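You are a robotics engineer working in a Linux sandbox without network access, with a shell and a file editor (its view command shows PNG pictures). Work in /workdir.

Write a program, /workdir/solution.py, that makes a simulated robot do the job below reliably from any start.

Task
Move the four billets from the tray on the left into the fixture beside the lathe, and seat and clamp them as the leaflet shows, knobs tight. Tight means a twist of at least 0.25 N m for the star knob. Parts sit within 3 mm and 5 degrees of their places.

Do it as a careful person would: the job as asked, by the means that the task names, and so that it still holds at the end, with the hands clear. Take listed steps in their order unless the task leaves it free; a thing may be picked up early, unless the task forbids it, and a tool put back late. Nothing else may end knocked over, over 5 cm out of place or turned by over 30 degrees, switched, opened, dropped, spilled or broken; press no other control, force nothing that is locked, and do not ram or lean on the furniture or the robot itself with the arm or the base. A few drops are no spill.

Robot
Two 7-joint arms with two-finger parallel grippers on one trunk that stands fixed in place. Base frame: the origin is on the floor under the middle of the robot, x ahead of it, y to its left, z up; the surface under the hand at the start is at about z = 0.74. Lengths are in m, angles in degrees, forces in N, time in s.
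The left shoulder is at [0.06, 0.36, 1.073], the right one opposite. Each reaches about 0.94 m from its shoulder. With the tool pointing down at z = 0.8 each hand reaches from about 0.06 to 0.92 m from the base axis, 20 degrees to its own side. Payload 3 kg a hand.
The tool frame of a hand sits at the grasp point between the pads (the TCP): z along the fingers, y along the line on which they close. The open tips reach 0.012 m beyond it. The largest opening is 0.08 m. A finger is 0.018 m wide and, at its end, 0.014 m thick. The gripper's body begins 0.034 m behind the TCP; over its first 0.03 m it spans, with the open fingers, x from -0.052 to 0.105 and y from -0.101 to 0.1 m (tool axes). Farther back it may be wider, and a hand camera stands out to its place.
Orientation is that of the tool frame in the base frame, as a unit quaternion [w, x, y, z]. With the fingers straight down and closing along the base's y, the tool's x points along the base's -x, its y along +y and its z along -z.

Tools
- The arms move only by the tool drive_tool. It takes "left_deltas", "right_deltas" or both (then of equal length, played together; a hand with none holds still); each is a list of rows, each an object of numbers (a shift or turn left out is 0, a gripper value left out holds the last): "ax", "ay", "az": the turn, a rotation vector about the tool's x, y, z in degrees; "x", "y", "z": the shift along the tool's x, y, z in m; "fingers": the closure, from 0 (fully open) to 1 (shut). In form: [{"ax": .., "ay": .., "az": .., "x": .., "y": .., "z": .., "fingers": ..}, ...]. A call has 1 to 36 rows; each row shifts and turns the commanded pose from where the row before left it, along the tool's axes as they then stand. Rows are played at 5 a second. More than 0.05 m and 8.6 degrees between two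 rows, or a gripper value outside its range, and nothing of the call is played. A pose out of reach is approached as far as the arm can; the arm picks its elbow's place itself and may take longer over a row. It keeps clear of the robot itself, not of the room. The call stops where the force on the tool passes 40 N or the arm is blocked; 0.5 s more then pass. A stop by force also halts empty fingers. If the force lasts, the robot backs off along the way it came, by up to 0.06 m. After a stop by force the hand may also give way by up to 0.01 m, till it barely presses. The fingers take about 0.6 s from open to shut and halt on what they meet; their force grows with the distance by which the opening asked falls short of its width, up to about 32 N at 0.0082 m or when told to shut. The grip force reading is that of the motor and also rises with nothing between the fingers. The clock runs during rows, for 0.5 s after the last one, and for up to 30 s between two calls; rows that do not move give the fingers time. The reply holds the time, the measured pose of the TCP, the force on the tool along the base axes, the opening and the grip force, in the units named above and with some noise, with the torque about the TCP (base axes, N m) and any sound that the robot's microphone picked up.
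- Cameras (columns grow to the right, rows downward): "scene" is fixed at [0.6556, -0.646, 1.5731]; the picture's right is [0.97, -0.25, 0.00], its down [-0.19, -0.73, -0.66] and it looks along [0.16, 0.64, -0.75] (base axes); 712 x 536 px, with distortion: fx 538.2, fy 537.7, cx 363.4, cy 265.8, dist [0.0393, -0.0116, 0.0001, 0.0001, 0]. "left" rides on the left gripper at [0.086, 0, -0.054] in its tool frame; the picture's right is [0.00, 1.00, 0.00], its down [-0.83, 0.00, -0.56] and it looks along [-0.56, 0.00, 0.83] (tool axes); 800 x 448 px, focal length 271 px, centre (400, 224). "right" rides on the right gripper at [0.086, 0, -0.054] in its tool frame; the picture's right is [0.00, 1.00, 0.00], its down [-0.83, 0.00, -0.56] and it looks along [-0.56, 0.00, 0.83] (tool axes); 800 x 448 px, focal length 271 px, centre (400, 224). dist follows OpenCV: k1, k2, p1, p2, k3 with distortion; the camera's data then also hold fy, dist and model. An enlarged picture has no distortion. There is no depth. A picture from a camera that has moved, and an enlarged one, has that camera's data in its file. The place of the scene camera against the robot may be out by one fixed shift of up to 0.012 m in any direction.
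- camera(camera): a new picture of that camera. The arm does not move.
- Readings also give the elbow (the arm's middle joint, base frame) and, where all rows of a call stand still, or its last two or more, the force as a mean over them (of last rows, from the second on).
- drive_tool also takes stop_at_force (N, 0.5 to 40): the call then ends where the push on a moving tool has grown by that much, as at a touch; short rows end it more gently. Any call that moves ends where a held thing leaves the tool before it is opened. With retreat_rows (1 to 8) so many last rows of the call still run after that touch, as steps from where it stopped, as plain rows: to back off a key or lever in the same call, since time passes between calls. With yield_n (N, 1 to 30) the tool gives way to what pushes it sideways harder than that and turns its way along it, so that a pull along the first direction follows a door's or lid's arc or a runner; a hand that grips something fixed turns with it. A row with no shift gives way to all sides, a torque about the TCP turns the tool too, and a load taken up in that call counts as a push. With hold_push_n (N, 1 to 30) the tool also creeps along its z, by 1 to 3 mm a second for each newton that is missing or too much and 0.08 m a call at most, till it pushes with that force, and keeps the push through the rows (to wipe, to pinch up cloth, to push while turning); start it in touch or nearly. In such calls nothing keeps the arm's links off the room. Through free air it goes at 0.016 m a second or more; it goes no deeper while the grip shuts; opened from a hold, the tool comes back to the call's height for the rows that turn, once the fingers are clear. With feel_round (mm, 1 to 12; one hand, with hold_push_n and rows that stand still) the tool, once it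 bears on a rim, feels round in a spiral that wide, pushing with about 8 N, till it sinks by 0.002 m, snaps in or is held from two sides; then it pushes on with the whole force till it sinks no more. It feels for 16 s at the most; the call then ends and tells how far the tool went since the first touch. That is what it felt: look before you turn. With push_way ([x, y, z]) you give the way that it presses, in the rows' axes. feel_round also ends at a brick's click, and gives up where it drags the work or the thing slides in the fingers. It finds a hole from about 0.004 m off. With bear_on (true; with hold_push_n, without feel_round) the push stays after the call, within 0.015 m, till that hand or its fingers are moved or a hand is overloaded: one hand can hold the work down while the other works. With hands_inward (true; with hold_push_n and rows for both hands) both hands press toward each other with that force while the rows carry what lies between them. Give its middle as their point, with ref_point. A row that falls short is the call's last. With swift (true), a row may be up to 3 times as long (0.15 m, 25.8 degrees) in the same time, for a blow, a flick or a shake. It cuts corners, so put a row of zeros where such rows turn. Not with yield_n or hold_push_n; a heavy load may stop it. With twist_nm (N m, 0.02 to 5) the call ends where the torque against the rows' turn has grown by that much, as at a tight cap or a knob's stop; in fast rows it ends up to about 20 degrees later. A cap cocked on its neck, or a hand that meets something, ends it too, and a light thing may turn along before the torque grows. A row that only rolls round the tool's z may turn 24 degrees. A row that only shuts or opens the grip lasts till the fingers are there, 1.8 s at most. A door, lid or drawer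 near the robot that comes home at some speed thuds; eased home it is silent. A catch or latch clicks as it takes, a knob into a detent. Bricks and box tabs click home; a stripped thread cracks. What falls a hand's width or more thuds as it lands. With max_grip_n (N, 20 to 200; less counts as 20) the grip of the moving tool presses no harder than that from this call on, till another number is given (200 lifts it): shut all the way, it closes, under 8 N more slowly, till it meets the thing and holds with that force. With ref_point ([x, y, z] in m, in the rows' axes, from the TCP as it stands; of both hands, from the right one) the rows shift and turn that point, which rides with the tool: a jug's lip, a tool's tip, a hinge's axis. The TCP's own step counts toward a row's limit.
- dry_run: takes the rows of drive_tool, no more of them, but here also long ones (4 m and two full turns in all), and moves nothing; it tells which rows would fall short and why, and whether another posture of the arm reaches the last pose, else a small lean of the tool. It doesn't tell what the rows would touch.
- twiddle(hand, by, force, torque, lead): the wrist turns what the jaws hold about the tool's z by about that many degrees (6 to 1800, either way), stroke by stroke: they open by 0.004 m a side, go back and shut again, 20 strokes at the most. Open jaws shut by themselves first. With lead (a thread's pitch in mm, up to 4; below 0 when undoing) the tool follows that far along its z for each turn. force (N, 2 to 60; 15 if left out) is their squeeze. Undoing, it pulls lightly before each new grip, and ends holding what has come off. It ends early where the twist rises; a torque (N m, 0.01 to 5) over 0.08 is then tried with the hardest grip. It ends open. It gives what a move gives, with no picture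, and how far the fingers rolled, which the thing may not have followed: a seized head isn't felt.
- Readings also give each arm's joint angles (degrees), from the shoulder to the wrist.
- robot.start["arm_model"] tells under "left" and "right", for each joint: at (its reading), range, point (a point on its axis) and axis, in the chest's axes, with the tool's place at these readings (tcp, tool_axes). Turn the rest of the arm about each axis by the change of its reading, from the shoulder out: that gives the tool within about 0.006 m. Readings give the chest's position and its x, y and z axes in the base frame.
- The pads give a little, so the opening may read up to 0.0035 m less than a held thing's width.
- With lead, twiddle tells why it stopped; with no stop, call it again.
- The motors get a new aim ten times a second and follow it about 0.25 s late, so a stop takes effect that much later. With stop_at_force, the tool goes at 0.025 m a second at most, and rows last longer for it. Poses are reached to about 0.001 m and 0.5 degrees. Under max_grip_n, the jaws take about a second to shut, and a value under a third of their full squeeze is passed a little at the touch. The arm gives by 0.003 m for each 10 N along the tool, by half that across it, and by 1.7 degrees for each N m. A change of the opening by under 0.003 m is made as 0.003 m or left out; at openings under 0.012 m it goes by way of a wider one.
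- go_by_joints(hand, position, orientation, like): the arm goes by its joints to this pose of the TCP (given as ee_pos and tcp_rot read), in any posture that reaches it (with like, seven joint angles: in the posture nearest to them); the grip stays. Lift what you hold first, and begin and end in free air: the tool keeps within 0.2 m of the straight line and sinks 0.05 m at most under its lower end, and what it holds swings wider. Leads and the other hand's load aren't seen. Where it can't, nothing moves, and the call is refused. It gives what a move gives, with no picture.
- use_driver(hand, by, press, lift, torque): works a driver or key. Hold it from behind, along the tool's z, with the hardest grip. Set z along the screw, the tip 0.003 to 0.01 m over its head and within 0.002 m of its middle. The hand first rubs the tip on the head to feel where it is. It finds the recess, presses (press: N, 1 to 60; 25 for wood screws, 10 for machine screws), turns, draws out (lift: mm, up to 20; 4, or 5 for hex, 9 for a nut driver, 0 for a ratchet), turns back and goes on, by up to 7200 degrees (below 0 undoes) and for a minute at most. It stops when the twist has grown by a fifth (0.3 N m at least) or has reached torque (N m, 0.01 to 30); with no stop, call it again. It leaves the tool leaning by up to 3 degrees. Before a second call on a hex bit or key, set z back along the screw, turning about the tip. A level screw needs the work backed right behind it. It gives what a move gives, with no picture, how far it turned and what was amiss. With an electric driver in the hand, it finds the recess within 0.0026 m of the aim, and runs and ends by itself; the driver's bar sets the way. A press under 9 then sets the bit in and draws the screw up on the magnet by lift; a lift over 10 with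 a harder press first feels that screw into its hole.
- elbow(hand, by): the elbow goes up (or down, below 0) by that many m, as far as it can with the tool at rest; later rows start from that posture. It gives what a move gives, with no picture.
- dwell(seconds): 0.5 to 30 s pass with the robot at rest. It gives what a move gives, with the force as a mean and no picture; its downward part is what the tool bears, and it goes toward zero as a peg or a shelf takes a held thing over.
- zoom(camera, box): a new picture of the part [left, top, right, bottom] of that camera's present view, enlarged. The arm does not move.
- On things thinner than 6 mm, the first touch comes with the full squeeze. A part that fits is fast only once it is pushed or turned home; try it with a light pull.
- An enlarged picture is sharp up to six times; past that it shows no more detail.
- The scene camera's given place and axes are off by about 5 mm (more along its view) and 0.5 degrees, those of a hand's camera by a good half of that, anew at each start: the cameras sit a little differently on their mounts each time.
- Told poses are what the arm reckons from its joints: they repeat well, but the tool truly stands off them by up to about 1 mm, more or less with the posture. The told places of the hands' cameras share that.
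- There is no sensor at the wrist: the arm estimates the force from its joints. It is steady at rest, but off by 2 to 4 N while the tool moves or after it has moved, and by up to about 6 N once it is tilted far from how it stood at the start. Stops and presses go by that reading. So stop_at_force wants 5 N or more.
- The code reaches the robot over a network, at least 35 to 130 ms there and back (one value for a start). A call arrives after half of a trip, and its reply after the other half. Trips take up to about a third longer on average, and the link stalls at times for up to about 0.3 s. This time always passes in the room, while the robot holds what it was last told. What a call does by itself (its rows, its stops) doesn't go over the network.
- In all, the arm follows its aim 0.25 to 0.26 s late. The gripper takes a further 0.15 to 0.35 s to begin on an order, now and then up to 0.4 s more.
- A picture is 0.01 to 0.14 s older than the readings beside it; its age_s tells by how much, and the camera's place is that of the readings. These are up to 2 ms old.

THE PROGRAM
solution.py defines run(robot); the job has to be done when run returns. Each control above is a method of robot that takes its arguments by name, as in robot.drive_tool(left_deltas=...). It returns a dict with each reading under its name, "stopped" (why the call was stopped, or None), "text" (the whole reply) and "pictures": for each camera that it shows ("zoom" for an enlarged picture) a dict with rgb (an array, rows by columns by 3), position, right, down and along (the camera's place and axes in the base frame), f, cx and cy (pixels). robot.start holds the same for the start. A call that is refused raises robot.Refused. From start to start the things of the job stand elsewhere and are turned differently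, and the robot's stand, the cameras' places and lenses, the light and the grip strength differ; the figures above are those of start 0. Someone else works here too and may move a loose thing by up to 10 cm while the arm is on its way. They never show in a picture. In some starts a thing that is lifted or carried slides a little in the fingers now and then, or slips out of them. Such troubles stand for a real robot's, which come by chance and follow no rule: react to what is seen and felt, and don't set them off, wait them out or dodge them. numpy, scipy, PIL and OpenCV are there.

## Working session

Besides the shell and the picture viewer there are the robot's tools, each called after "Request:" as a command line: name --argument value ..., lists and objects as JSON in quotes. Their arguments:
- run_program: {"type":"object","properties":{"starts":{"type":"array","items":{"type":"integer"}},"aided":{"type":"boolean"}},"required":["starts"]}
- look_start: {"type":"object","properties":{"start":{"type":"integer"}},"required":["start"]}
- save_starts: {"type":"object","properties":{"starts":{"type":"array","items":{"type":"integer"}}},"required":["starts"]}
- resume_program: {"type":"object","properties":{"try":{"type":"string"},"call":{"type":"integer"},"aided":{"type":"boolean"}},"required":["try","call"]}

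Start 0 reads:
time: 0.0
left_ee_pos: [0.6003, 0.2426, 1.1118]
left_tcp_rot: [0.0, 0.0, 1.0, 0.0]
left_contact_force: [0.0, 0.0, 0.0]
left_moment: [0.0, 0.0, 0.0]
left_grip_width: 0.0799
left_grasp_force: 0.2
left_joint angles: [8.6, -0.7, 3.6, 113.3, 0.0, 67.4, 12.2]
left_elbow: [0.137, 0.3432, 1.3901]
right_ee_pos: [0.5721, -0.193, 1.0739]
right_tcp_rot: [0.0, 0.0, 1.0, 0.0]
right_contact_force: [0.0, 0.0, 0.0]
right_moment: [0.0, 0.0, 0.0]
right_grip_width: 0.0799
right_grasp_force: 0.0
right_joint angles: [11.0, -1.6, 7.0, 120.0, 0.2, 61.6, 17.9]
right_elbow: [0.1301, -0.3359, 1.391]
chest position: [-0.0001, 0.0, 1.073]
chest axes: [[1.0, -0.0002, 0.0], [0.0002, 1.0, 0.0], [0.0, 0.0, 1.0]]
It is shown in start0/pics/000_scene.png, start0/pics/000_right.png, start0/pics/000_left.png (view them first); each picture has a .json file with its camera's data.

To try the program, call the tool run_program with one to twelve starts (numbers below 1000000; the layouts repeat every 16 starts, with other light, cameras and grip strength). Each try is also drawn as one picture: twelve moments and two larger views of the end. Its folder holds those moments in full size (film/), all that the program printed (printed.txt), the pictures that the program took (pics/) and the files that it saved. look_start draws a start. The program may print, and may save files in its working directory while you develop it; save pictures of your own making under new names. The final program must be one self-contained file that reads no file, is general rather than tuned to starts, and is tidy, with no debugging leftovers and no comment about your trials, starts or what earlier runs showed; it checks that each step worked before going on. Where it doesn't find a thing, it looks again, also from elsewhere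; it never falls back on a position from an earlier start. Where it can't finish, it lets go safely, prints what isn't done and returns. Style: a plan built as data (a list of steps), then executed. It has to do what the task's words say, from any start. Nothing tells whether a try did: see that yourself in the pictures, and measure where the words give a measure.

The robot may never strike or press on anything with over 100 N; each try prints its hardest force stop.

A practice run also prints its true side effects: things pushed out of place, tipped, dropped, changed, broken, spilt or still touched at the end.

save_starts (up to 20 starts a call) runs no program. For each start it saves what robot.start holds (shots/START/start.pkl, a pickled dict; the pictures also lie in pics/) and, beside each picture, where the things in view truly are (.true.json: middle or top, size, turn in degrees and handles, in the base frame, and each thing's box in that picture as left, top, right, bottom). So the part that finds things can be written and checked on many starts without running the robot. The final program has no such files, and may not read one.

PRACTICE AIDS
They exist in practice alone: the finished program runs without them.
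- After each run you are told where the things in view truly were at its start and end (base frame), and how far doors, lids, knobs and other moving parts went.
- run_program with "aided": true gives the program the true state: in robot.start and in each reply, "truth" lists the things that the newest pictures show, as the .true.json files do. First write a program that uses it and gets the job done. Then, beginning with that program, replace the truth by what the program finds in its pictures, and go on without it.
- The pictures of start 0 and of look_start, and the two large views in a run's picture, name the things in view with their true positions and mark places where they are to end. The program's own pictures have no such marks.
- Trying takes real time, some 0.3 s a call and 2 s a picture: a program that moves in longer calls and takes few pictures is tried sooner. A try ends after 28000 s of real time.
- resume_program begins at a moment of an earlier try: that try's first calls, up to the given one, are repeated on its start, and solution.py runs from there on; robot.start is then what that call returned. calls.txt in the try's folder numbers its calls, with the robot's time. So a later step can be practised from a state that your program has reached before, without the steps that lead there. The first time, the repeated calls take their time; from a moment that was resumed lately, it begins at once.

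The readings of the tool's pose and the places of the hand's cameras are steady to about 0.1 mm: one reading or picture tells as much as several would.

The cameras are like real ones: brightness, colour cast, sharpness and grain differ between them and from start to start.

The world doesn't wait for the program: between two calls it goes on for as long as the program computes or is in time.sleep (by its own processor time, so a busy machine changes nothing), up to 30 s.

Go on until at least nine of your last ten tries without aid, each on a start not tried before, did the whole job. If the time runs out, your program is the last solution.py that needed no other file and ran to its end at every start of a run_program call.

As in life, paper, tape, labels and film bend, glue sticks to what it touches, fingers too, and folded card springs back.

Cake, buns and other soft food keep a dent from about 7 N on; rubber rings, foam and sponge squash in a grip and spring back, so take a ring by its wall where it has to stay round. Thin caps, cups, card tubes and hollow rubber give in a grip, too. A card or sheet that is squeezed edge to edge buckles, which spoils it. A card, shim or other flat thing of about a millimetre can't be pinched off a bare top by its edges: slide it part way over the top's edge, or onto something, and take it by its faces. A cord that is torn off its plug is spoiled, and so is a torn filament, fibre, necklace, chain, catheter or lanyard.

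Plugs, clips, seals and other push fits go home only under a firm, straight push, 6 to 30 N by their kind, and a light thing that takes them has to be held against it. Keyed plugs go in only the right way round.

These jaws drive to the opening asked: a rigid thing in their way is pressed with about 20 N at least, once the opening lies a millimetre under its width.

```bash
cd /workdir; ls -laR . | head -50; cat start0/pics/*.json; nproc; free -g; python3 -c "import cv2, scipy, numpy; print(cv2.__version__, scipy.__version__, numpy.__version__)"
```

```text
.:
total 16
drwxr-xr-x  4 agent agent 4096 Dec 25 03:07 .
drwxr-xr-x 22 root  root  4096 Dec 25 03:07 ..
drwxr-xr-x  2 agent agent 4096 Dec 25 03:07 pics
drwxr-xr-x  3 agent agent 4096 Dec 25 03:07 start0

./pics:
total 8
drwxr-xr-x 2 agent agent 4096 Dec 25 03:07 .
drwxr-xr-x 4 agent agent 4096 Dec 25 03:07 ..

./start0:
total 12
drwxr-xr-x 3 agent agent 4096 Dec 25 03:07 .
drwxr-xr-x 4 agent agent 4096 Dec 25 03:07 ..
drwxr-xr-x 2 agent agent 4096 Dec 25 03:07 pics

./start0/pics:
total 1432
drwxr-xr-x 2 agent agent   4096 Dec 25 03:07 .
drwxr-xr-x 3 agent agent   4096 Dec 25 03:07 ..
-rw-r--r-- 1 agent agent    195 Jan  1  1970 000_left.json
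-rw-r--r-- 1 agent agent 419655 Jan  1  1970 000_left.png
-rw-r--r-- 1 agent agent    195 Jan  1  1970 000_right.json
-rw-r--r-- 1 agent agent 553976 Jan  1  1970 000_right.png
-rw-r--r-- 1 agent agent    276 Jan  1  1970 000_scene.json
-rw-r--r-- 1 agent agent 463589 Jan  1  1970 000_scene.png
{"position": [0.5134, 0.2423, 1.1663], "right": [0.0006, 1.0, 0.0007], "down": [0.8265, -0.0009, 0.5631], "along": [0.5631, 0.0002, -0.8265], "f": 270.8, "cx": 400.0, "cy": 224.0, "age_s": 0.043}{"position": [0.4852, -0.1931, 1.1278], "right": [0.0002, 1.0, -0.0], "down": [0.8268, -0.0001, 0.5625], "along": [0.5625, -0.0002, -0.8268], "f": 270.8, "cx": 400.0, "cy": 224.0, "age_s": 0.026}{"position": [0.6556, -0.646, 1.5731], "right": [0.9686, -0.2488, 0.0], "down": [-0.1874, -0.7294, -0.6579], "along": [0.1637, 0.6372, -0.7531], "f": 538.2, "cx": 363.4, "cy": 265.8, "fy": 537.7, "dist": [0.0393, -0.0116, 0.0001, 0.0001, 0], "model": "radial", "age_s": 0.085}2
               total        used        free      shared  buff/cache   available
Mem:               3           0           3           0           0           3
Swap:              0           0           0
4.12.0 1.16.1 2.3.5
```

View /workdir/start0/pics/000_scene.png

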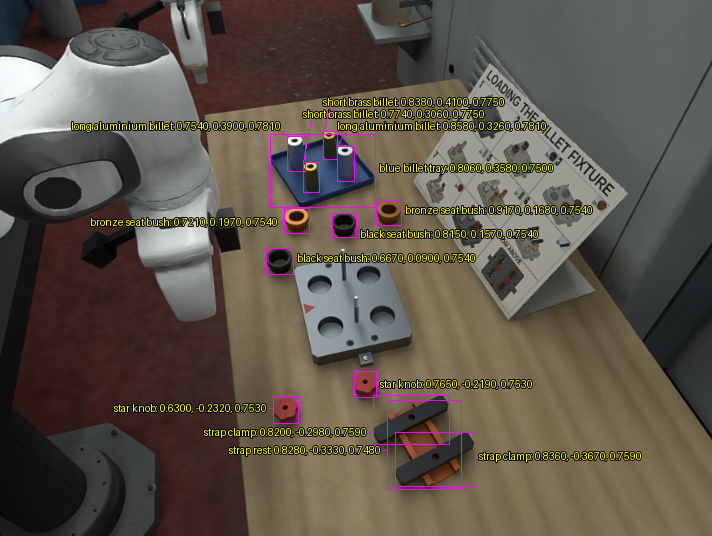

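View /workdir/start0/pics/000_right.png

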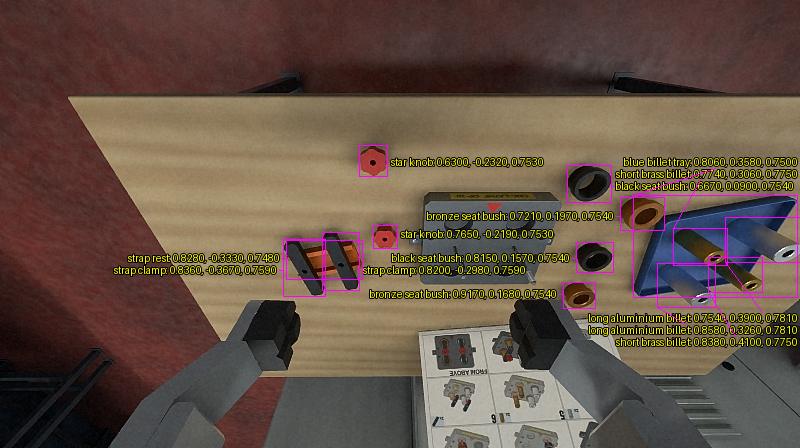

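View /workdir/start0/pics/000_left.png

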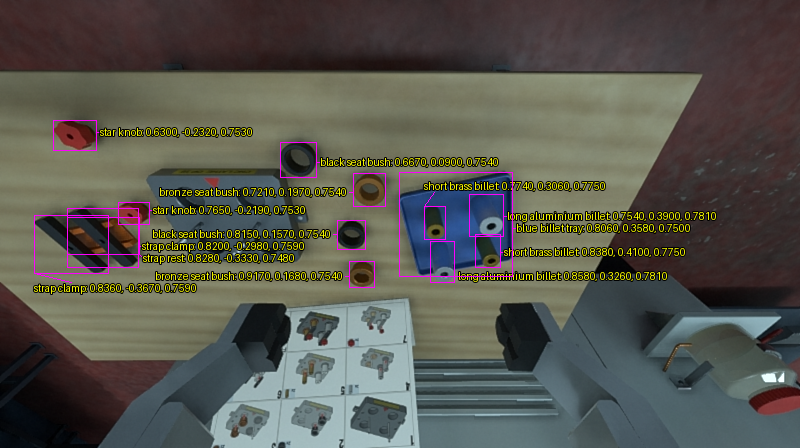

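Request:
save_starts --starts '[0,1,2,3,4,5,6,7,8,9,10,11,12,13,14,15]'

```text
shots/0: start.pkl, pics/000_scene.true.json, pics/000_right.true.json, pics/000_left.true.json
shots/1: start.pkl, pics/000_scene.true.json, pics/000_right.true.json, pics/000_left.true.json
shots/2: start.pkl, pics/000_scene.true.json, pics/000_right.true.json, pics/000_left.true.json
shots/3: start.pkl, pics/000_scene.true.json, pics/000_right.true.json, pics/000_left.true.json
shots/4: start.pkl, pics/000_scene.true.json, pics/000_right.true.json, pics/000_left.true.json
shots/5: start.pkl, pics/000_scene.true.json, pics/000_right.true.json, pics/000_left.true.json
shots/6: start.pkl, pics/000_scene.true.json, pics/000_right.true.json, pics/000_left.true.json
shots/7: start.pkl, pics/000_scene.true.json, pics/000_right.true.json, pics/000_left.true.json
shots/8: start.pkl, pics/000_scene.true.json, pics/000_right.true.json, pics/000_left.true.json
shots/9: start.pkl, pics/000_scene.true.json, pics/000_right.true.json, pics/000_left.true.json
shots/10: start.pkl, pics/000_scene.true.json, pics/000_right.true.json, pics/000_left.true.json
shots/11: start.pkl, pics/000_scene.true.json, pics/000_right.true.json, pics/000_left.true.json
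shots/12: start.pkl, pics/000_scene.true.json, pics/000_right.true.json, pics/000_left.true.json
shots/13: start.pkl, pics/000_scene.true.json, pics/000_right.true.json, pics/000_left.true.json
shots/14: start.pkl, pics/000_scene.true.json, pics/000_right.true.json, pics/000_left.true.json
shots/15: start.pkl, pics/000_scene.true.json, pics/000_right.true.json, pics/000_left.true.json
```

```bash
cd /workdir; cat > solution.py <<'EOF'
import numpy as np
def run(robot):
    s = robot.start
    print({k: (v if k not in ('pictures',) else list(v)) for k, v in s.items()})
    print([m for m in dir(robot) if not m.startswith('_')])
    r = robot.zoom(camera='scene', box=[400, 55, 640, 325])
    print(r['text'])
    print({k: v for k, v in r['pictures']['zoom'].items() if k != 'rgb'}, r['pictures']['zoom']['rgb'].shape)
    robot.zoom(camera='scene', box=[410, 100, 530, 220])
    robot.zoom(camera='scene', box=[490, 120, 630, 250])
    robot.zoom(camera='scene', box=[440, 190, 580, 320])
    robot.zoom(camera='scene', box=[280, 240, 420, 380])
    robot.zoom(camera='scene', box=[260, 120, 410, 280])
    robot.zoom(camera='scene', box=[340, 360, 490, 500])
    robot.zoom(camera='left', box=[220, 290, 430, 448])
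EOF
```

```text
(no output)
```

Request:
run_program --starts '[0]' --aided true

```text
start 0: the program ran to its end; ended at 1 s after 8 calls; force stops 0; side effects: none; picture: runs/002_start0/film.png
truly, at the start (base frame, m): black seat bush middle [0.667, 0.09, 0.754], turned -76.0 degrees; long aluminium billet middle [0.754, 0.39, 0.781], turned -77.0 degrees; black seat bush middle [0.815, 0.157, 0.754], turned -118.0 degrees; long aluminium billet middle [0.858, 0.326, 0.781], turned -77.0 degrees; strap clamp middle [0.82, -0.298, 0.759], turned -77.0 degrees; bronze seat bush middle [0.721, 0.197, 0.754], turned -86.0 degrees; short brass billet middle [0.774, 0.306, 0.775], turned -77.0 degrees; bronze seat bush middle [0.917, 0.168, 0.754], turned -96.0 degrees; short brass billet middle [0.838, 0.41, 0.775], turned -77.0 degrees; strap clamp middle [0.836, -0.367, 0.759], turned -77.0 degrees; star knob middle [0.63, -0.232, 0.753], turned -57.0 degrees; star knob middle [0.765, -0.219, 0.753], turned -89.0 degrees; blue billet tray middle [0.806, 0.358, 0.75], turned -77.0 degrees; strap rest middle [0.828, -0.333, 0.748], turned -77.0 degrees
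truly, at the end (base frame, m): black seat bush middle [0.667, 0.09, 0.754], turned -76.0 degrees; long aluminium billet middle [0.754, 0.39, 0.781], turned -77.0 degrees; black seat bush middle [0.815, 0.157, 0.754], turned -118.0 degrees; long aluminium billet middle [0.858, 0.326, 0.781], turned -77.0 degrees; strap clamp middle [0.82, -0.298, 0.759], turned -77.0 degrees; bronze seat bush middle [0.721, 0.197, 0.754], turned -86.0 degrees; short brass billet middle [0.774, 0.306, 0.775], turned -77.0 degrees; bronze seat bush middle [0.917, 0.168, 0.754], turned -96.0 degrees; short brass billet middle [0.838, 0.41, 0.775], turned -77.0 degrees; strap clamp middle [0.836, -0.367, 0.759], turned -77.0 degrees; star knob middle [0.63, -0.232, 0.753], turned -57.0 degrees; star knob middle [0.765, -0.219, 0.753], turned -89.0 degrees; blue billet tray middle [0.806, 0.358, 0.75], turned -77.0 degrees; strap rest middle [0.828, -0.333, 0.748], turned -77.0 degrees
'size': [0.024, 0.128, 0.021], 'yaw': -77.0, 'tilt': 0, 'foot_top_z': [0.749, 0.77]}, {'name': 'star knob', 'centre': [0.63, -0.232, 0.753], 'size': [0.039, 0.039, 0.027], 'yaw': -57.0, 'tilt': 0, 'foot_top_z': [0.74, 0.767]}, {'name': 'star knob', 'centre': [0.765, -0.219, 0.753], 'size': [0.039, 0.039, 0.027], 'yaw': -89.0, 'tilt': 0, 'foot_top_z': [0.74, 0.767]}, {'name': 'blue billet tray', 'centre': [0.806, 0.358, 0.75], 'size': [0.19, 0.19, 0.02], 'yaw': -77.0, 'tilt': 0, 'foot_top_z': [0.74, 0.76]}, {'name': 'strap rest', 'centre': [0.828, -0.333, 0.748], 'size': [0.124, 0.058, 0.016], 'yaw': -77.0, 'tilt': 0, 'foot_top_z': [0.74, 0.756]}], 'pictures': ['scene', 'right', 'left'], 'arm_model': {'left': {'at': [8.64, -0.71, 3.59, 113.27, 0.01, 67.42, 12.21], 'range': [[-164.0, 164.0], [-99.0, 99.0], [-164.0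, 164.0], [6.0, 174.0], [-164.0, 164.0], [-33.0, 179.0], [-209.0, 119.0]], 'point': [[0.06, 0.36, 0.0], [0.06, 0.36, 0.0], [0.0561, 0.3606, 0.316], [0.1367, 0.3431, 0.317], [0.5142, 0.2613, 0.2459], [0.5142, 0.2613, 0.2459], [0.6003, 0.2427, 0.1389]], 'axis': [[0.0, 0.0, -1.0], [0.1502, 0.9887, 0.0], [0.0123, -0.0019, -0.9999], [0.2119, 0.9773, 0.0008], [-0.9026, 0.1954, 0.3837], [0.2118, 0.9773, 0.0006], [-0.0004, -0.0005, 1.0]], 'slides': [False, False, False, False, False, False, False], 'tcp': [0.6003, 0.2428, 0.0389], 'tool_axes': [[-1.0, 0.0003, -0.0004], [0.0003, 1.0, 0.0005], [0.0004, 0.0005, -1.0]]}, 'right': {'at': [11.0, -1.59, 7.02, 119.96, 0.21, 61.65, 17.91], 'range': [[-164.0, 164.0], [-99.0, 99.0], [-164.0, 164.0], [6.0, 174.0], [-164.0, 164.0], [-33.0, 179.0], [-209.0, 119.0]], 'point': [[0.06, -0.36, 0.0], [0.06, -0.36, 0.0], [0.0514, -0.3617, 0.3159], [0.1298, -0.3362, 0.3182], [0.4885, -0.2199, 0.2082], [0.4885, -0.2199, 0.2082], [0.5722, -0.1929, 0.1011]], 'axis': [[0.0, 0.0, 1.0], [-0.1907, 0.9816, 0.0], [-0.0272, -0.0053, 0.9996], [-0.3093, 0.951, -0.0034], [0.8371, 0.2706, -0.4754], [-0.3076, 0.9515, -0.0001], [-0.0005, -0.0003, -1.0]], 'slides': [False, False, False, False, False, False, False], 'tcp': [0.5721, -0.1929, 0.0011], 'tool_axes': [[-1.0, 0.0, 0.0005], [0.0, 1.0, -0.0003], [-0.0005, -0.0003, -1.0]]}}}
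['Refused', 'start']
2.00 times; it has an f, cx and cy of its own
{'position': array([ 0.6556, -0.646 ,  1.5731]), 'right': array([ 0.9686, -0.2488,  0.    ]), 'down': array([-0.1874, -0.7294, -0.6579]), 'along': array([ 0.1637,  0.6372, -0.7531]), 'f': 1077.9, 'cx': 45.1, 'cy': 420.1, 'age_s': 0.078} (539, 712, 3)
```

```bash
cd /workdir; ls -R runs/002_start0; cat runs/002_start0/printed.txt | head -c 5000; echo; cat shots/0/pics/000_scene.true.json; cat runs/002_start0/calls.txt
```

```text
runs/002_start0:
calls.txt
film
film.png
pics
printed.txt
solution.py

runs/002_start0/film:
00_0s.png
01_0s.png
02_0s.png
03_0s.png
04_0s.png
05_0s.png
06_1s.png
07_1s.png
08_1s.png
09_1s.png
10_1s.png
11_1s.png

runs/002_start0/pics:
000_left.json
000_left.png
000_right.json
000_right.png
000_scene.json
000_scene.png
001_zoom.json
001_zoom.png
002_zoom.json
002_zoom.png
003_zoom.json
003_zoom.png
004_zoom.json
004_zoom.png
005_zoom.json
005_zoom.png
006_zoom.json
006_zoom.png
007_zoom.json
007_zoom.png
008_zoom.json
008_zoom.png
{'stopped': None, 'text': 'time: 0.0\nleft_ee_pos: [0.6003, 0.2426, 1.1118]\nleft_tcp_rot: [0.0, 0.0, 1.0, 0.0]\nleft_contact_force: [0.0, 0.0, 0.0]\nleft_moment: [0.0, 0.0, 0.0]\nleft_grip_width: 0.0799\nleft_grasp_force: 0.2\nleft_joint angles: [8.6, -0.7, 3.6, 113.3, 0.0, 67.4, 12.2]\nleft_elbow: [0.137, 0.3432, 1.3901]\nright_ee_pos: [0.5721, -0.193, 1.0739]\nright_tcp_rot: [0.0, 0.0, 1.0, 0.0]\nright_contact_force: [0.0, 0.0, 0.0]\nright_moment: [0.0, 0.0, 0.0]\nright_grip_width: 0.0799\nright_grasp_force: 0.0\nright_joint angles: [11.0, -1.6, 7.0, 120.0, 0.2, 61.6, 17.9]\nright_elbow: [0.1301, -0.3359, 1.391]\nchest position: [-0.0001, 0.0, 1.073]\nchest axes: [[1.0, -0.0002, 0.0], [0.0002, 1.0, 0.0], [0.0, 0.0, 1.0]]', 'time': 0.0, 'left_ee_pos':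 [0.6003, 0.2426, 1.1118], 'left_tcp_rot': [0.0, 0.0, 1.0, 0.0], 'left_contact_force': [0.0, 0.0, 0.0], 'left_moment': [0.0, 0.0, 0.0], 'left_grip_width': 0.0799, 'left_grasp_force': 0.2, 'left_joint angles': [8.6, -0.7, 3.6, 113.3, 0.0, 67.4, 12.2], 'left_elbow': [0.137, 0.3432, 1.3901], 'right_ee_pos': [0.5721, -0.193, 1.0739], 'right_tcp_rot': [0.0, 0.0, 1.0, 0.0], 'right_contact_force': [0.0, 0.0, 0.0], 'right_moment': [0.0, 0.0, 0.0], 'right_grip_width': 0.0799, 'right_grasp_force': 0.0, 'right_joint angles': [11.0, -1.6, 7.0, 120.0, 0.2, 61.6, 17.9], 'right_elbow': [0.1301, -0.3359, 1.391], 'chest position': [-0.0001, 0.0, 1.073], 'chest axes': [[1.0, -0.0002, 0.0], [0.0002, 1.0, 0.0], [0.0, 0.0, 1.0]], 'truth': [{'name': 'black seat bush', 'centre': [0.667, 0.09, 0.754], 'size': [0.052, 0.052, 0.028], 'yaw': -76.0, 'tilt': 0, 'foot_top_z': [0.74, 0.768]}, {'name': 'long aluminium billet', 'centre': [0.754, 0.39, 0.781], 'size': [0.036, 0.036, 0.075], 'yaw': -77.0, 'tilt': 0, 'foot_top_z': [0.744, 0.819]}, {'name': 'black seat bush', 'centre': [0.815, 0.157, 0.754], 'size': [0.052, 0.052, 0.028], 'yaw': -118.0, 'tilt': 0, 'foot_top_z': [0.74, 0.768]}, {'name': 'long aluminium billet', 'centre': [0.858, 0.326, 0.781], 'size': [0.036, 0.036, 0.075], 'yaw': -77.0, 'tilt': 0, 'foot_top_z': [0.744, 0.819]}, {'name': 'strap clamp', 'centre': [0.82, -0.298, 0.759], 'size': [0.024, 0.128, 0.021], 'yaw': -77.0, 'tilt': 0, 'foot_top_z': [0.749, 0.77]}, {'name': 'bronze seat bush', 'centre': [0.721, 0.197, 0.754], 'size': [0.052, 0.052, 0.028], 'yaw': -86.0, 'tilt': 0, 'foot_top_z': [0.74, 0.768]}, {'name': 'short brass billet', 'centre': [0.774, 0.306, 0.775], 'size': [0.03, 0.03, 0.062], 'yaw': -77.0, 'tilt': 0, 'foot_top_z': [0.744, 0.806]}, {'name': 'bronze seat bush', 'centre':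 [0.917, 0.168, 0.754], 'size': [0.052, 0.052, 0.028], 'yaw': -96.0, 'tilt': 0, 'foot_top_z': [0.74, 0.768]}, {'name': 'short brass billet', 'centre': [0.838, 0.41, 0.775], 'size': [0.03, 0.03, 0.062], 'yaw': -77.0, 'tilt': 0, 'foot_top_z': [0.744, 0.806]}, {'name': 'strap clamp', 'centre': [0.836, -0.367, 0.759], 'size': [0.024, 0.128, 0.021], 'yaw': -77.0, 'tilt': 0, 'foot_top_z': [0.749, 0.77]}, {'name': 'star knob', 'centre': [0.63, -0.232, 0.753], 'size': [0.039, 0.039, 0.027], 'yaw': -57.0, 'tilt': 0, 'foot_top_z': [0.74, 0.767]}, {'name': 'star knob', 'centre': [0.765, -0.219, 0.753], 'size': [0.039, 0.039, 0.027], 'yaw': -89.0, 'tilt': 0, 'foot_top_z': [0.74, 0.767]}, {'name': 'blue billet tray', 'centre': [0.806, 0.358, 0.75], 'size': [0.19, 0.19, 0.02], 'yaw': -77.0, 'tilt': 0, 'foot_top_z': [0.74, 0.76]}, {'name': 'strap rest', 'centre': [0.828, -0.333, 0.748], 'size': [0.124, 0.058, 0.016], 'yaw': -77.0, 'tilt': 0, 'foot_top_z': [0.74, 0.756]}], 'pictures': ['scene', 'right', 'left'], 'arm_model': {'left': {'at': [8.64, -0.71, 3.59, 113.27, 0.01, 67.42, 12.21], 'range': [[-164.0, 164.0], [-99.0, 99.0], [-164.0, 164.0], [6.0, 174.0], [-164.0, 164.0], [-33.0, 179.0], [-209.0, 119.0]], 'point': [[0.06, 0.36, 0.0], [0.06, 0.36, 0.0], [0.0561, 0.3606, 0.316], [0.1367, 0.3431, 0.317], [0.5142, 0.2613, 0.2459], [0.5142, 0.2613, 0.2459], [0.6003, 0.2427, 0.1389]], 'axis': [[0.0, 0.0, -1.0], [0.1502, 0.9887, 0.0], [0.0123, -0.0019, -0.9999], [0.2119, 0.9773, 0.0008], [-0.9026, 0.1954, 0.3837], [0.2118, 0.9773, 0.0006], [-0.0004, -0.0005, 1.0]], 'slides': [False, False, False, False, False, False, False], 'tcp': [0.6003, 0.2428, 0.0389], 'tool_axes': [[-1.0, 0.0003, -0.0004], [0.0003, 1.0, 0.0005], [0.0004, 0.0005, -1.0]]}, 'right': {'at': [11.0, -1.59, 7.02, 119.96, 0.21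, 61.65, 17.91], 'range': [[-164.0, 164.0], [-99.0, 99.0], [-164.0, 164.0], [6.0, 174.0], [-164.0, 164.0], [-33.0, 179.0], [-209.0, 119.0]], 'point': [[0.06, -0.36, 0.0], [0.06, -0.36, 0.0], [0.0514, -0.3617, 0.3159], [0.1298, -0.3362, 0.3182], [0.4885, -0.2199, 0.2082], [0.4885, -0.2199, 0.2082], [0.5722, -0.1929, 0.1011]], 'axis': [[0.0, 0.0, 1.0], [-0.1907, 0.9816, 0.0], [-0.0272, -0.0053, 0.9996], [-0.3093, 0.951, -0.0034], [0.8371, 0.2706, -0.4754], [-0.3076, 0.9515, -0.0001], [-0.0005, -0.0003, -1.0]], 'slides': [False, False, False, False, False, False, False], 'tcp': [0.5721, -0.1929, 0.0011], 'tool_axes': [[-
{"time_s": 0.0, "things": [{"name": "black seat bush", "centre": [0.667, 0.09, 0.754], "size": [0.052, 0.052, 0.028], "yaw": -76.0, "tilt": 0, "foot_top_z": [0.74, 0.768], "box": [266, 248, 293, 274]}, {"name": "long aluminium billet", "centre": [0.754, 0.39, 0.781], "size": [0.036, 0.036, 0.075], "yaw": -77.0, "tilt": 0, "foot_top_z": [0.744, 0.819], "box": [287, 136, 305, 171]}, {"name": "black seat bush", "centre": [0.815, 0.157, 0.754], "size": [0.052, 0.052, 0.028], "yaw": -118.0, "tilt": 0, "foot_top_z": [0.74, 0.768], "box": [332, 213, 356, 237]}, {"name": "long aluminium billet", "centre": [0.858, 0.326, 0.781], "size": [0.036, 0.036, 0.075], "yaw": -77.0, "tilt": 0, "foot_top_z": [0.744, 0.819], "box": [337, 146, 354, 181]}, {"name": "strap clamp", "centre": [0.82, -0.298, 0.759], "size": [0.024, 0.128, 0.021], "yaw": -77.0, "tilt": 0, "foot_top_z": [0.749, 0.77], "box": [373, 395, 449, 444]}, {"name": "bronze seat bush", "centre": [0.721, 0.197, 0.754], "size": [0.052, 0.052, 0.028], "yaw": -86.0, "tilt": 0, "foot_top_z": [0.74, 0.768], "box": [284, 208, 309, 233]}, {"name": "short brass billet", "centre": [0.774, 0.306, 0.775], "size": [0.03, 0.03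, 0.062], "yaw": -77.0, "tilt": 0, "foot_top_z": [0.744, 0.806], "box": [303, 162, 319, 192]}, {"name": "bronze seat bush", "centre": [0.917, 0.168, 0.754], "size": [0.052, 0.052, 0.028], "yaw": -96.0, "tilt": 0, "foot_top_z": [0.74, 0.768], "box": [376, 201, 401, 225]}, {"name": "short brass billet", "centre": [0.838, 0.41, 0.775], "size": [0.03, 0.03, 0.062], "yaw": -77.0, "tilt": 0, "foot_top_z": [0.744, 0.806], "box": [323, 131, 337, 159]}, {"name": "strap clamp", "centre": [0.836, -0.367, 0.759], "size": [0.024, 0.128, 0.021], "yaw": -77.0, "tilt": 0, "foot_top_z": [0.749, 0.77], "box": [395, 432, 475, 486]}, {"name": "star knob", "centre": [0.63, -0.232, 0.753], "size": [0.039, 0.039, 0.027], "yaw": -57.0, "tilt": 0, "foot_top_z": [0.74, 0.767], "box": [273, 396, 298, 423]}, {"name": "star knob", "centre": [0.765, -0.219, 0.753], "size": [0.039, 0.039, 0.027], "yaw": -89.0, "tilt": 0, "foot_top_z": [0.74, 0.767], "box": [354, 371, 376, 397]}, {"name": "blue billet tray", "centre": [0.806, 0.358, 0.75], "size": [0.19, 0.19, 0.02], "yaw": -77.0, "tilt": 0, "foot_top_z": [0.74, 0.76], "box": [270, 134, 375, 207]}, {"name": "strap rest", "centre": [0.828, -0.333, 0.748], "size": [0.124, 0.058, 0.016], "yaw": -77.0, "tilt": 0, "foot_top_z": [0.74, 0.756], "box": [387, 400, 461, 489]}]}1 0.1 s zoom
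2 0.1 s zoom
3 0.2 s zoom
4 0.3 s zoom
5 0.4 s zoom
6 0.5 s zoom
7 0.6 s zoom
8 0.6 s zoom
```

View /workdir/runs/002_start0/film.png

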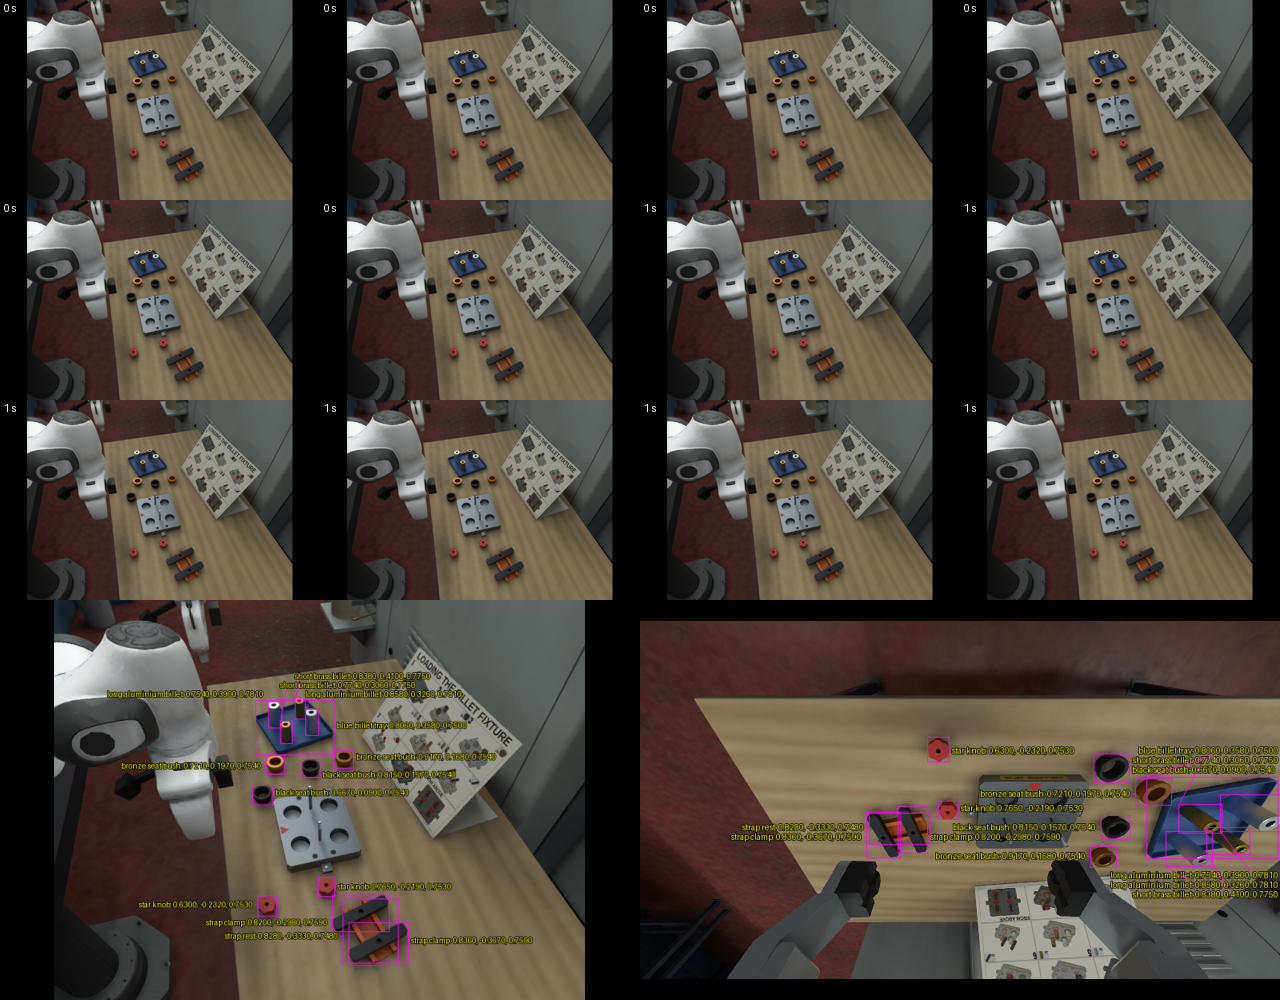

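View /workdir/runs/002_start0/pics/001_zoom.png

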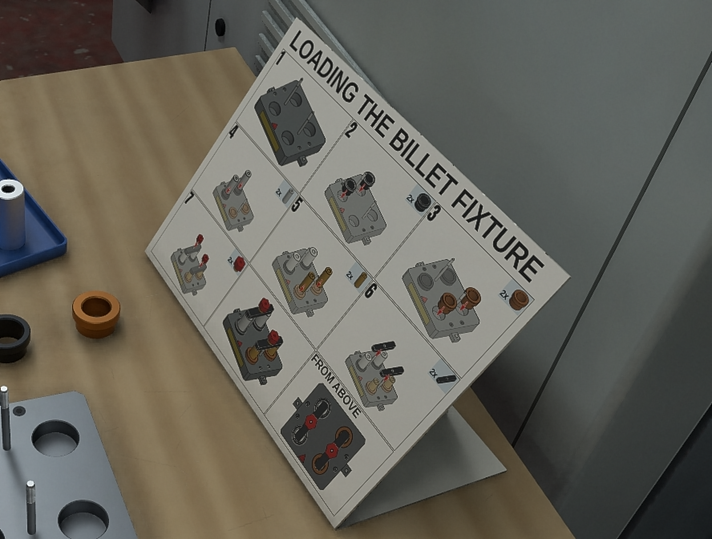

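View /workdir/runs/002_start0/pics/005_zoom.png

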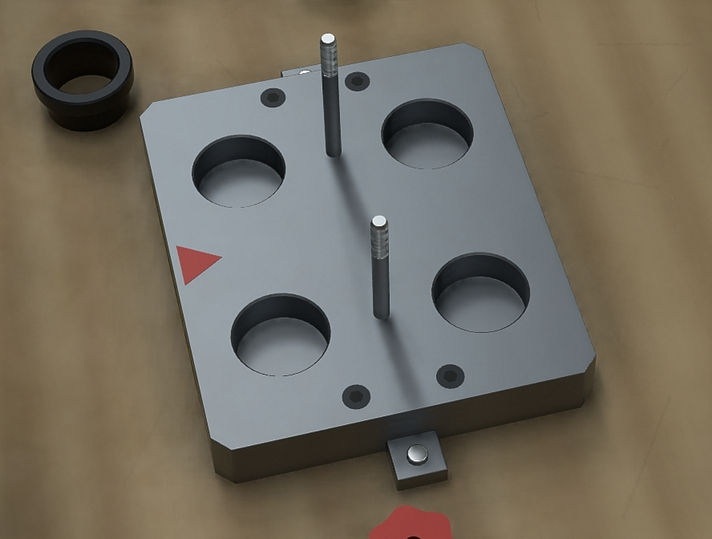

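View /workdir/runs/002_start0/pics/006_zoom.png

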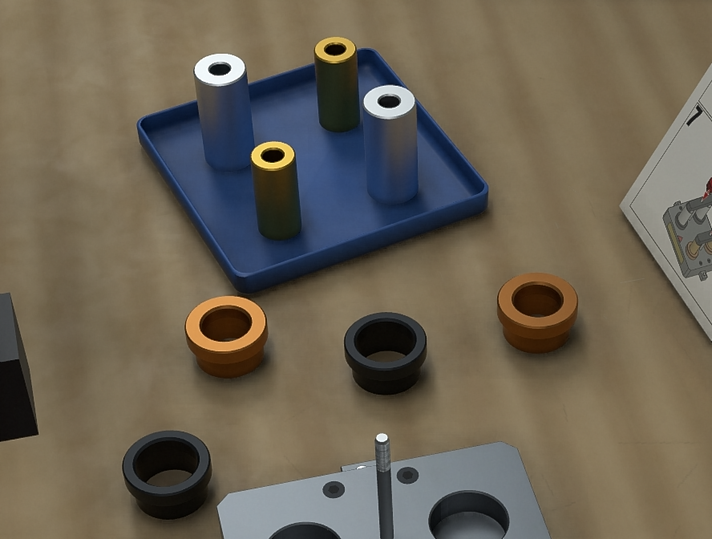

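View /workdir/runs/002_start0/pics/007_zoom.png

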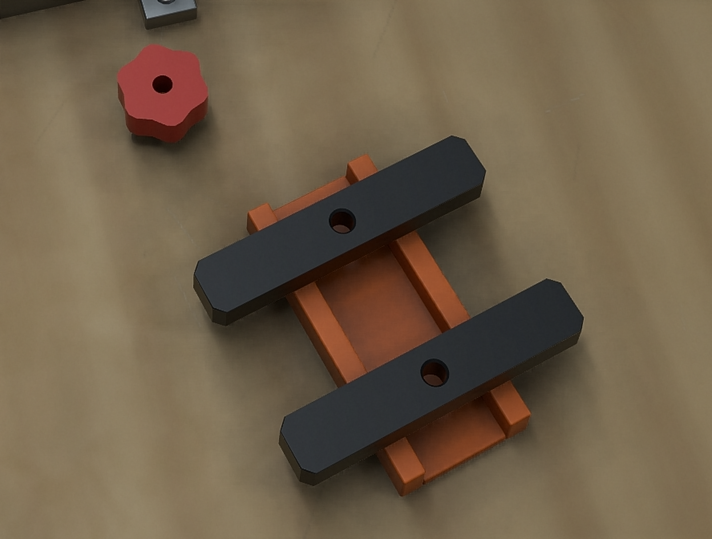

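View /workdir/runs/002_start0/pics/008_zoom.png

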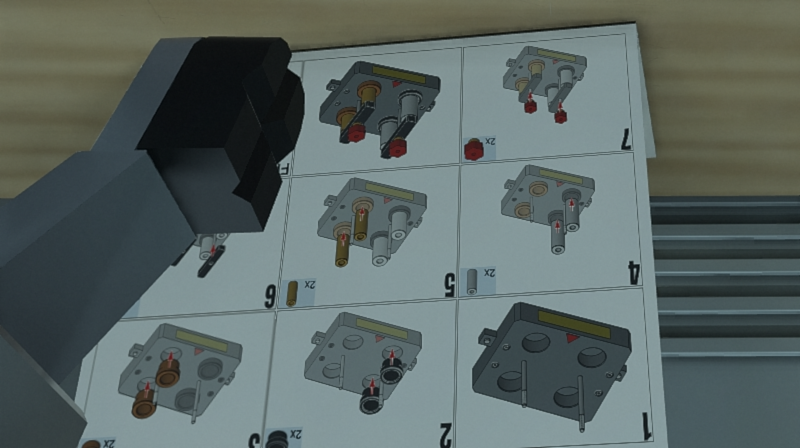

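```bash
cd /workdir; mkdir -p tmp; python3 -c "
import pickle, numpy as np, cv2
for g in range(4):
    ims=[]
    for s in range(4*g,4*g+4):
        d=pickle.load(open(f'shots/{s}/start.pkl','rb'))
        im=d['pictures']['scene']['rgb'].copy()
        cv2.putText(im,str(s),(10,30),0,1,(255,255,0),2)
        im=cv2.resize(im,(712,536))
        ims.append(im)
    m=np.vstack([np.hstack(ims[:2]),np.hstack(ims[2:])])
    cv2.imwrite(f'tmp/m{g}.png',m[:,:,::-1])
for s in range(16):
    d=pickle.load(open(f'shots/{s}/start.pkl','rb'))
    p=d['pictures']['scene']
    print(s,p['rgb'].shape,p['position'],p['along'],p['f'], d['left_ee_pos'],d['right_ee_pos'],d['chest position'], d['pictures']['left']['f'], d['pictures']['left']['rgb'].shape)
print(d.keys())
"
```

```text
0 (536, 712, 3) [ 0.6556 -0.646   1.5731] [ 0.1637  0.6372 -0.7531] 538.2 [0.6003, 0.2426, 1.1118] [0.5721, -0.193, 1.0739] [-0.0001, 0.0, 1.073] 270.8 (448, 800, 3)
1 (536, 712, 3) [-0.104   0.6371  2.2474] [ 0.4753 -0.3815 -0.7928] 719.9 [0.4912, 0.2388, 1.1347] [0.6088, -0.2475, 1.1305] [0.0, 0.0001, 1.073] 270.8 (448, 800, 3)
2 (536, 712, 3) [ 0.2071 -0.6109  1.3833] [ 0.4872  0.6406 -0.5935] 608.1 [0.4402, 0.2688, 1.0649] [0.6637, -0.1817, 1.063] [0.0, 0.0, 1.0731] 270.8 (448, 800, 3)
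3 (536, 712, 3) [-0.0549 -1.156   1.8841] [ 0.4794  0.63   -0.6109] 719.9 [0.505, 0.2719, 1.035] [0.622, -0.2223, 1.1132] [0.0001, 0.0, 1.0729] 270.8 (448, 800, 3)
4 (536, 712, 3) [-0.0918  1.7196  2.0609] [ 0.3671 -0.7601 -0.5362] 719.9 [0.5394, 0.2583, 1.1148] [0.5817, -0.2077, 1.0408] [-0.0002, -0.0, 1.0731] 270.8 (448, 800, 3)
5 (536, 712, 3) [ 0.6656 -0.6482  1.6093] [ 0.1409  0.5915 -0.7939] 536.6 [0.5994, 0.3384, 1.0576] [0.5608, -0.1542, 1.1297] [0.0001, -0.0, 1.0728] 270.8 (448, 800, 3)
6 (536, 712, 3) [0.5045 0.7481 1.4982] [ 0.2737 -0.7037 -0.6557] 622.4 [0.4295, 0.2888, 1.0334] [0.4954, -0.1924, 1.1047] [0.0, 0.0001, 1.073] 270.8 (448, 800, 3)
7 (536, 712, 3) [0.2129 0.9335 2.2559] [ 0.3133 -0.542  -0.7798] 719.9 [0.5245, 0.2742, 1.1037] [0.5748, -0.1479, 1.0741] [-0.0, 0.0001, 1.0729] 270.8 (448, 800, 3)
8 (536, 712, 3) [-0.0196 -1.1688  1.8034] [ 0.43    0.6893 -0.5831] 719.9 [0.5623, 0.263, 1.1357] [0.5724, -0.2115, 1.0709] [0.0, 0.0003, 1.073] 270.8 (448, 800, 3)
9 (536, 712, 3) [ 0.7335 -1.0756  1.5542] [-0.0034  0.8271 -0.562 ] 719.9 [0.5698, 0.3219, 1.0818] [0.6546, -0.1475, 1.0734] [-0.0001, 0.0, 1.073] 270.8 (448, 800, 3)
10 (536, 712, 3) [0.2146 0.8497 2.303 ] [ 0.2921 -0.4789 -0.8278] 719.9 [0.5218, 0.2476, 1.08] [0.6232, -0.1315, 1.0986] [0.0001, -0.0, 1.0728] 270.8 (448, 800, 3)
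11 (536, 712, 3) [0.5858 0.5792 1.6449] [ 0.2064 -0.5439 -0.8133] 494.0 [0.5153, 0.2253, 1.0899] [0.5353, -0.1516, 1.1186] [0.0001, -0.0002, 1.0732] 270.8 (448, 800, 3)
12 (536, 712, 3) [ 0.1327 -0.905   1.5289] [ 0.4333  0.7284 -0.5307] 719.9 [0.5586, 0.2852, 1.0339] [0.5267, -0.1341, 1.1297] [-0.0002, -0.0002, 1.0731] 270.8 (448, 800, 3)
13 (536, 712, 3) [0.3986 0.9814 1.6569] [ 0.2313 -0.7427 -0.6284] 719.9 [0.6204, 0.2577, 1.0644] [0.4977, -0.153, 1.0676] [0.0001, 0.0001, 1.073] 270.8 (448, 800, 3)
14 (536, 712, 3) [ 0.5796 -0.6714  1.5509] [ 0.1229  0.6681 -0.7338] 556.6 [0.4676, 0.277, 1.0502] [0.5898, -0.1878, 1.1163] [0.0001, -0.0002, 1.073] 270.8 (448, 800, 3)
15 (536, 712, 3) [-0.3725 -1.0316  1.7367] [ 0.6362  0.5546 -0.5364] 719.9 [0.5386, 0.2542, 1.0594] [0.5662, -0.2318, 1.0775] [0.0001, -0.0003, 1.073] 270.8 (448, 800, 3)
dict_keys(['stopped', 'text', 'time', 'left_ee_pos', 'left_tcp_rot', 'left_contact_force', 'left_moment', 'left_grip_width', 'left_grasp_force', 'left_joint angles', 'left_elbow', 'right_ee_pos', 'right_tcp_rot', 'right_contact_force', 'right_moment', 'right_grip_width', 'right_grasp_force', 'right_joint angles', 'right_elbow', 'chest position', 'chest axes', 'pictures', 'arm_model'])
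```

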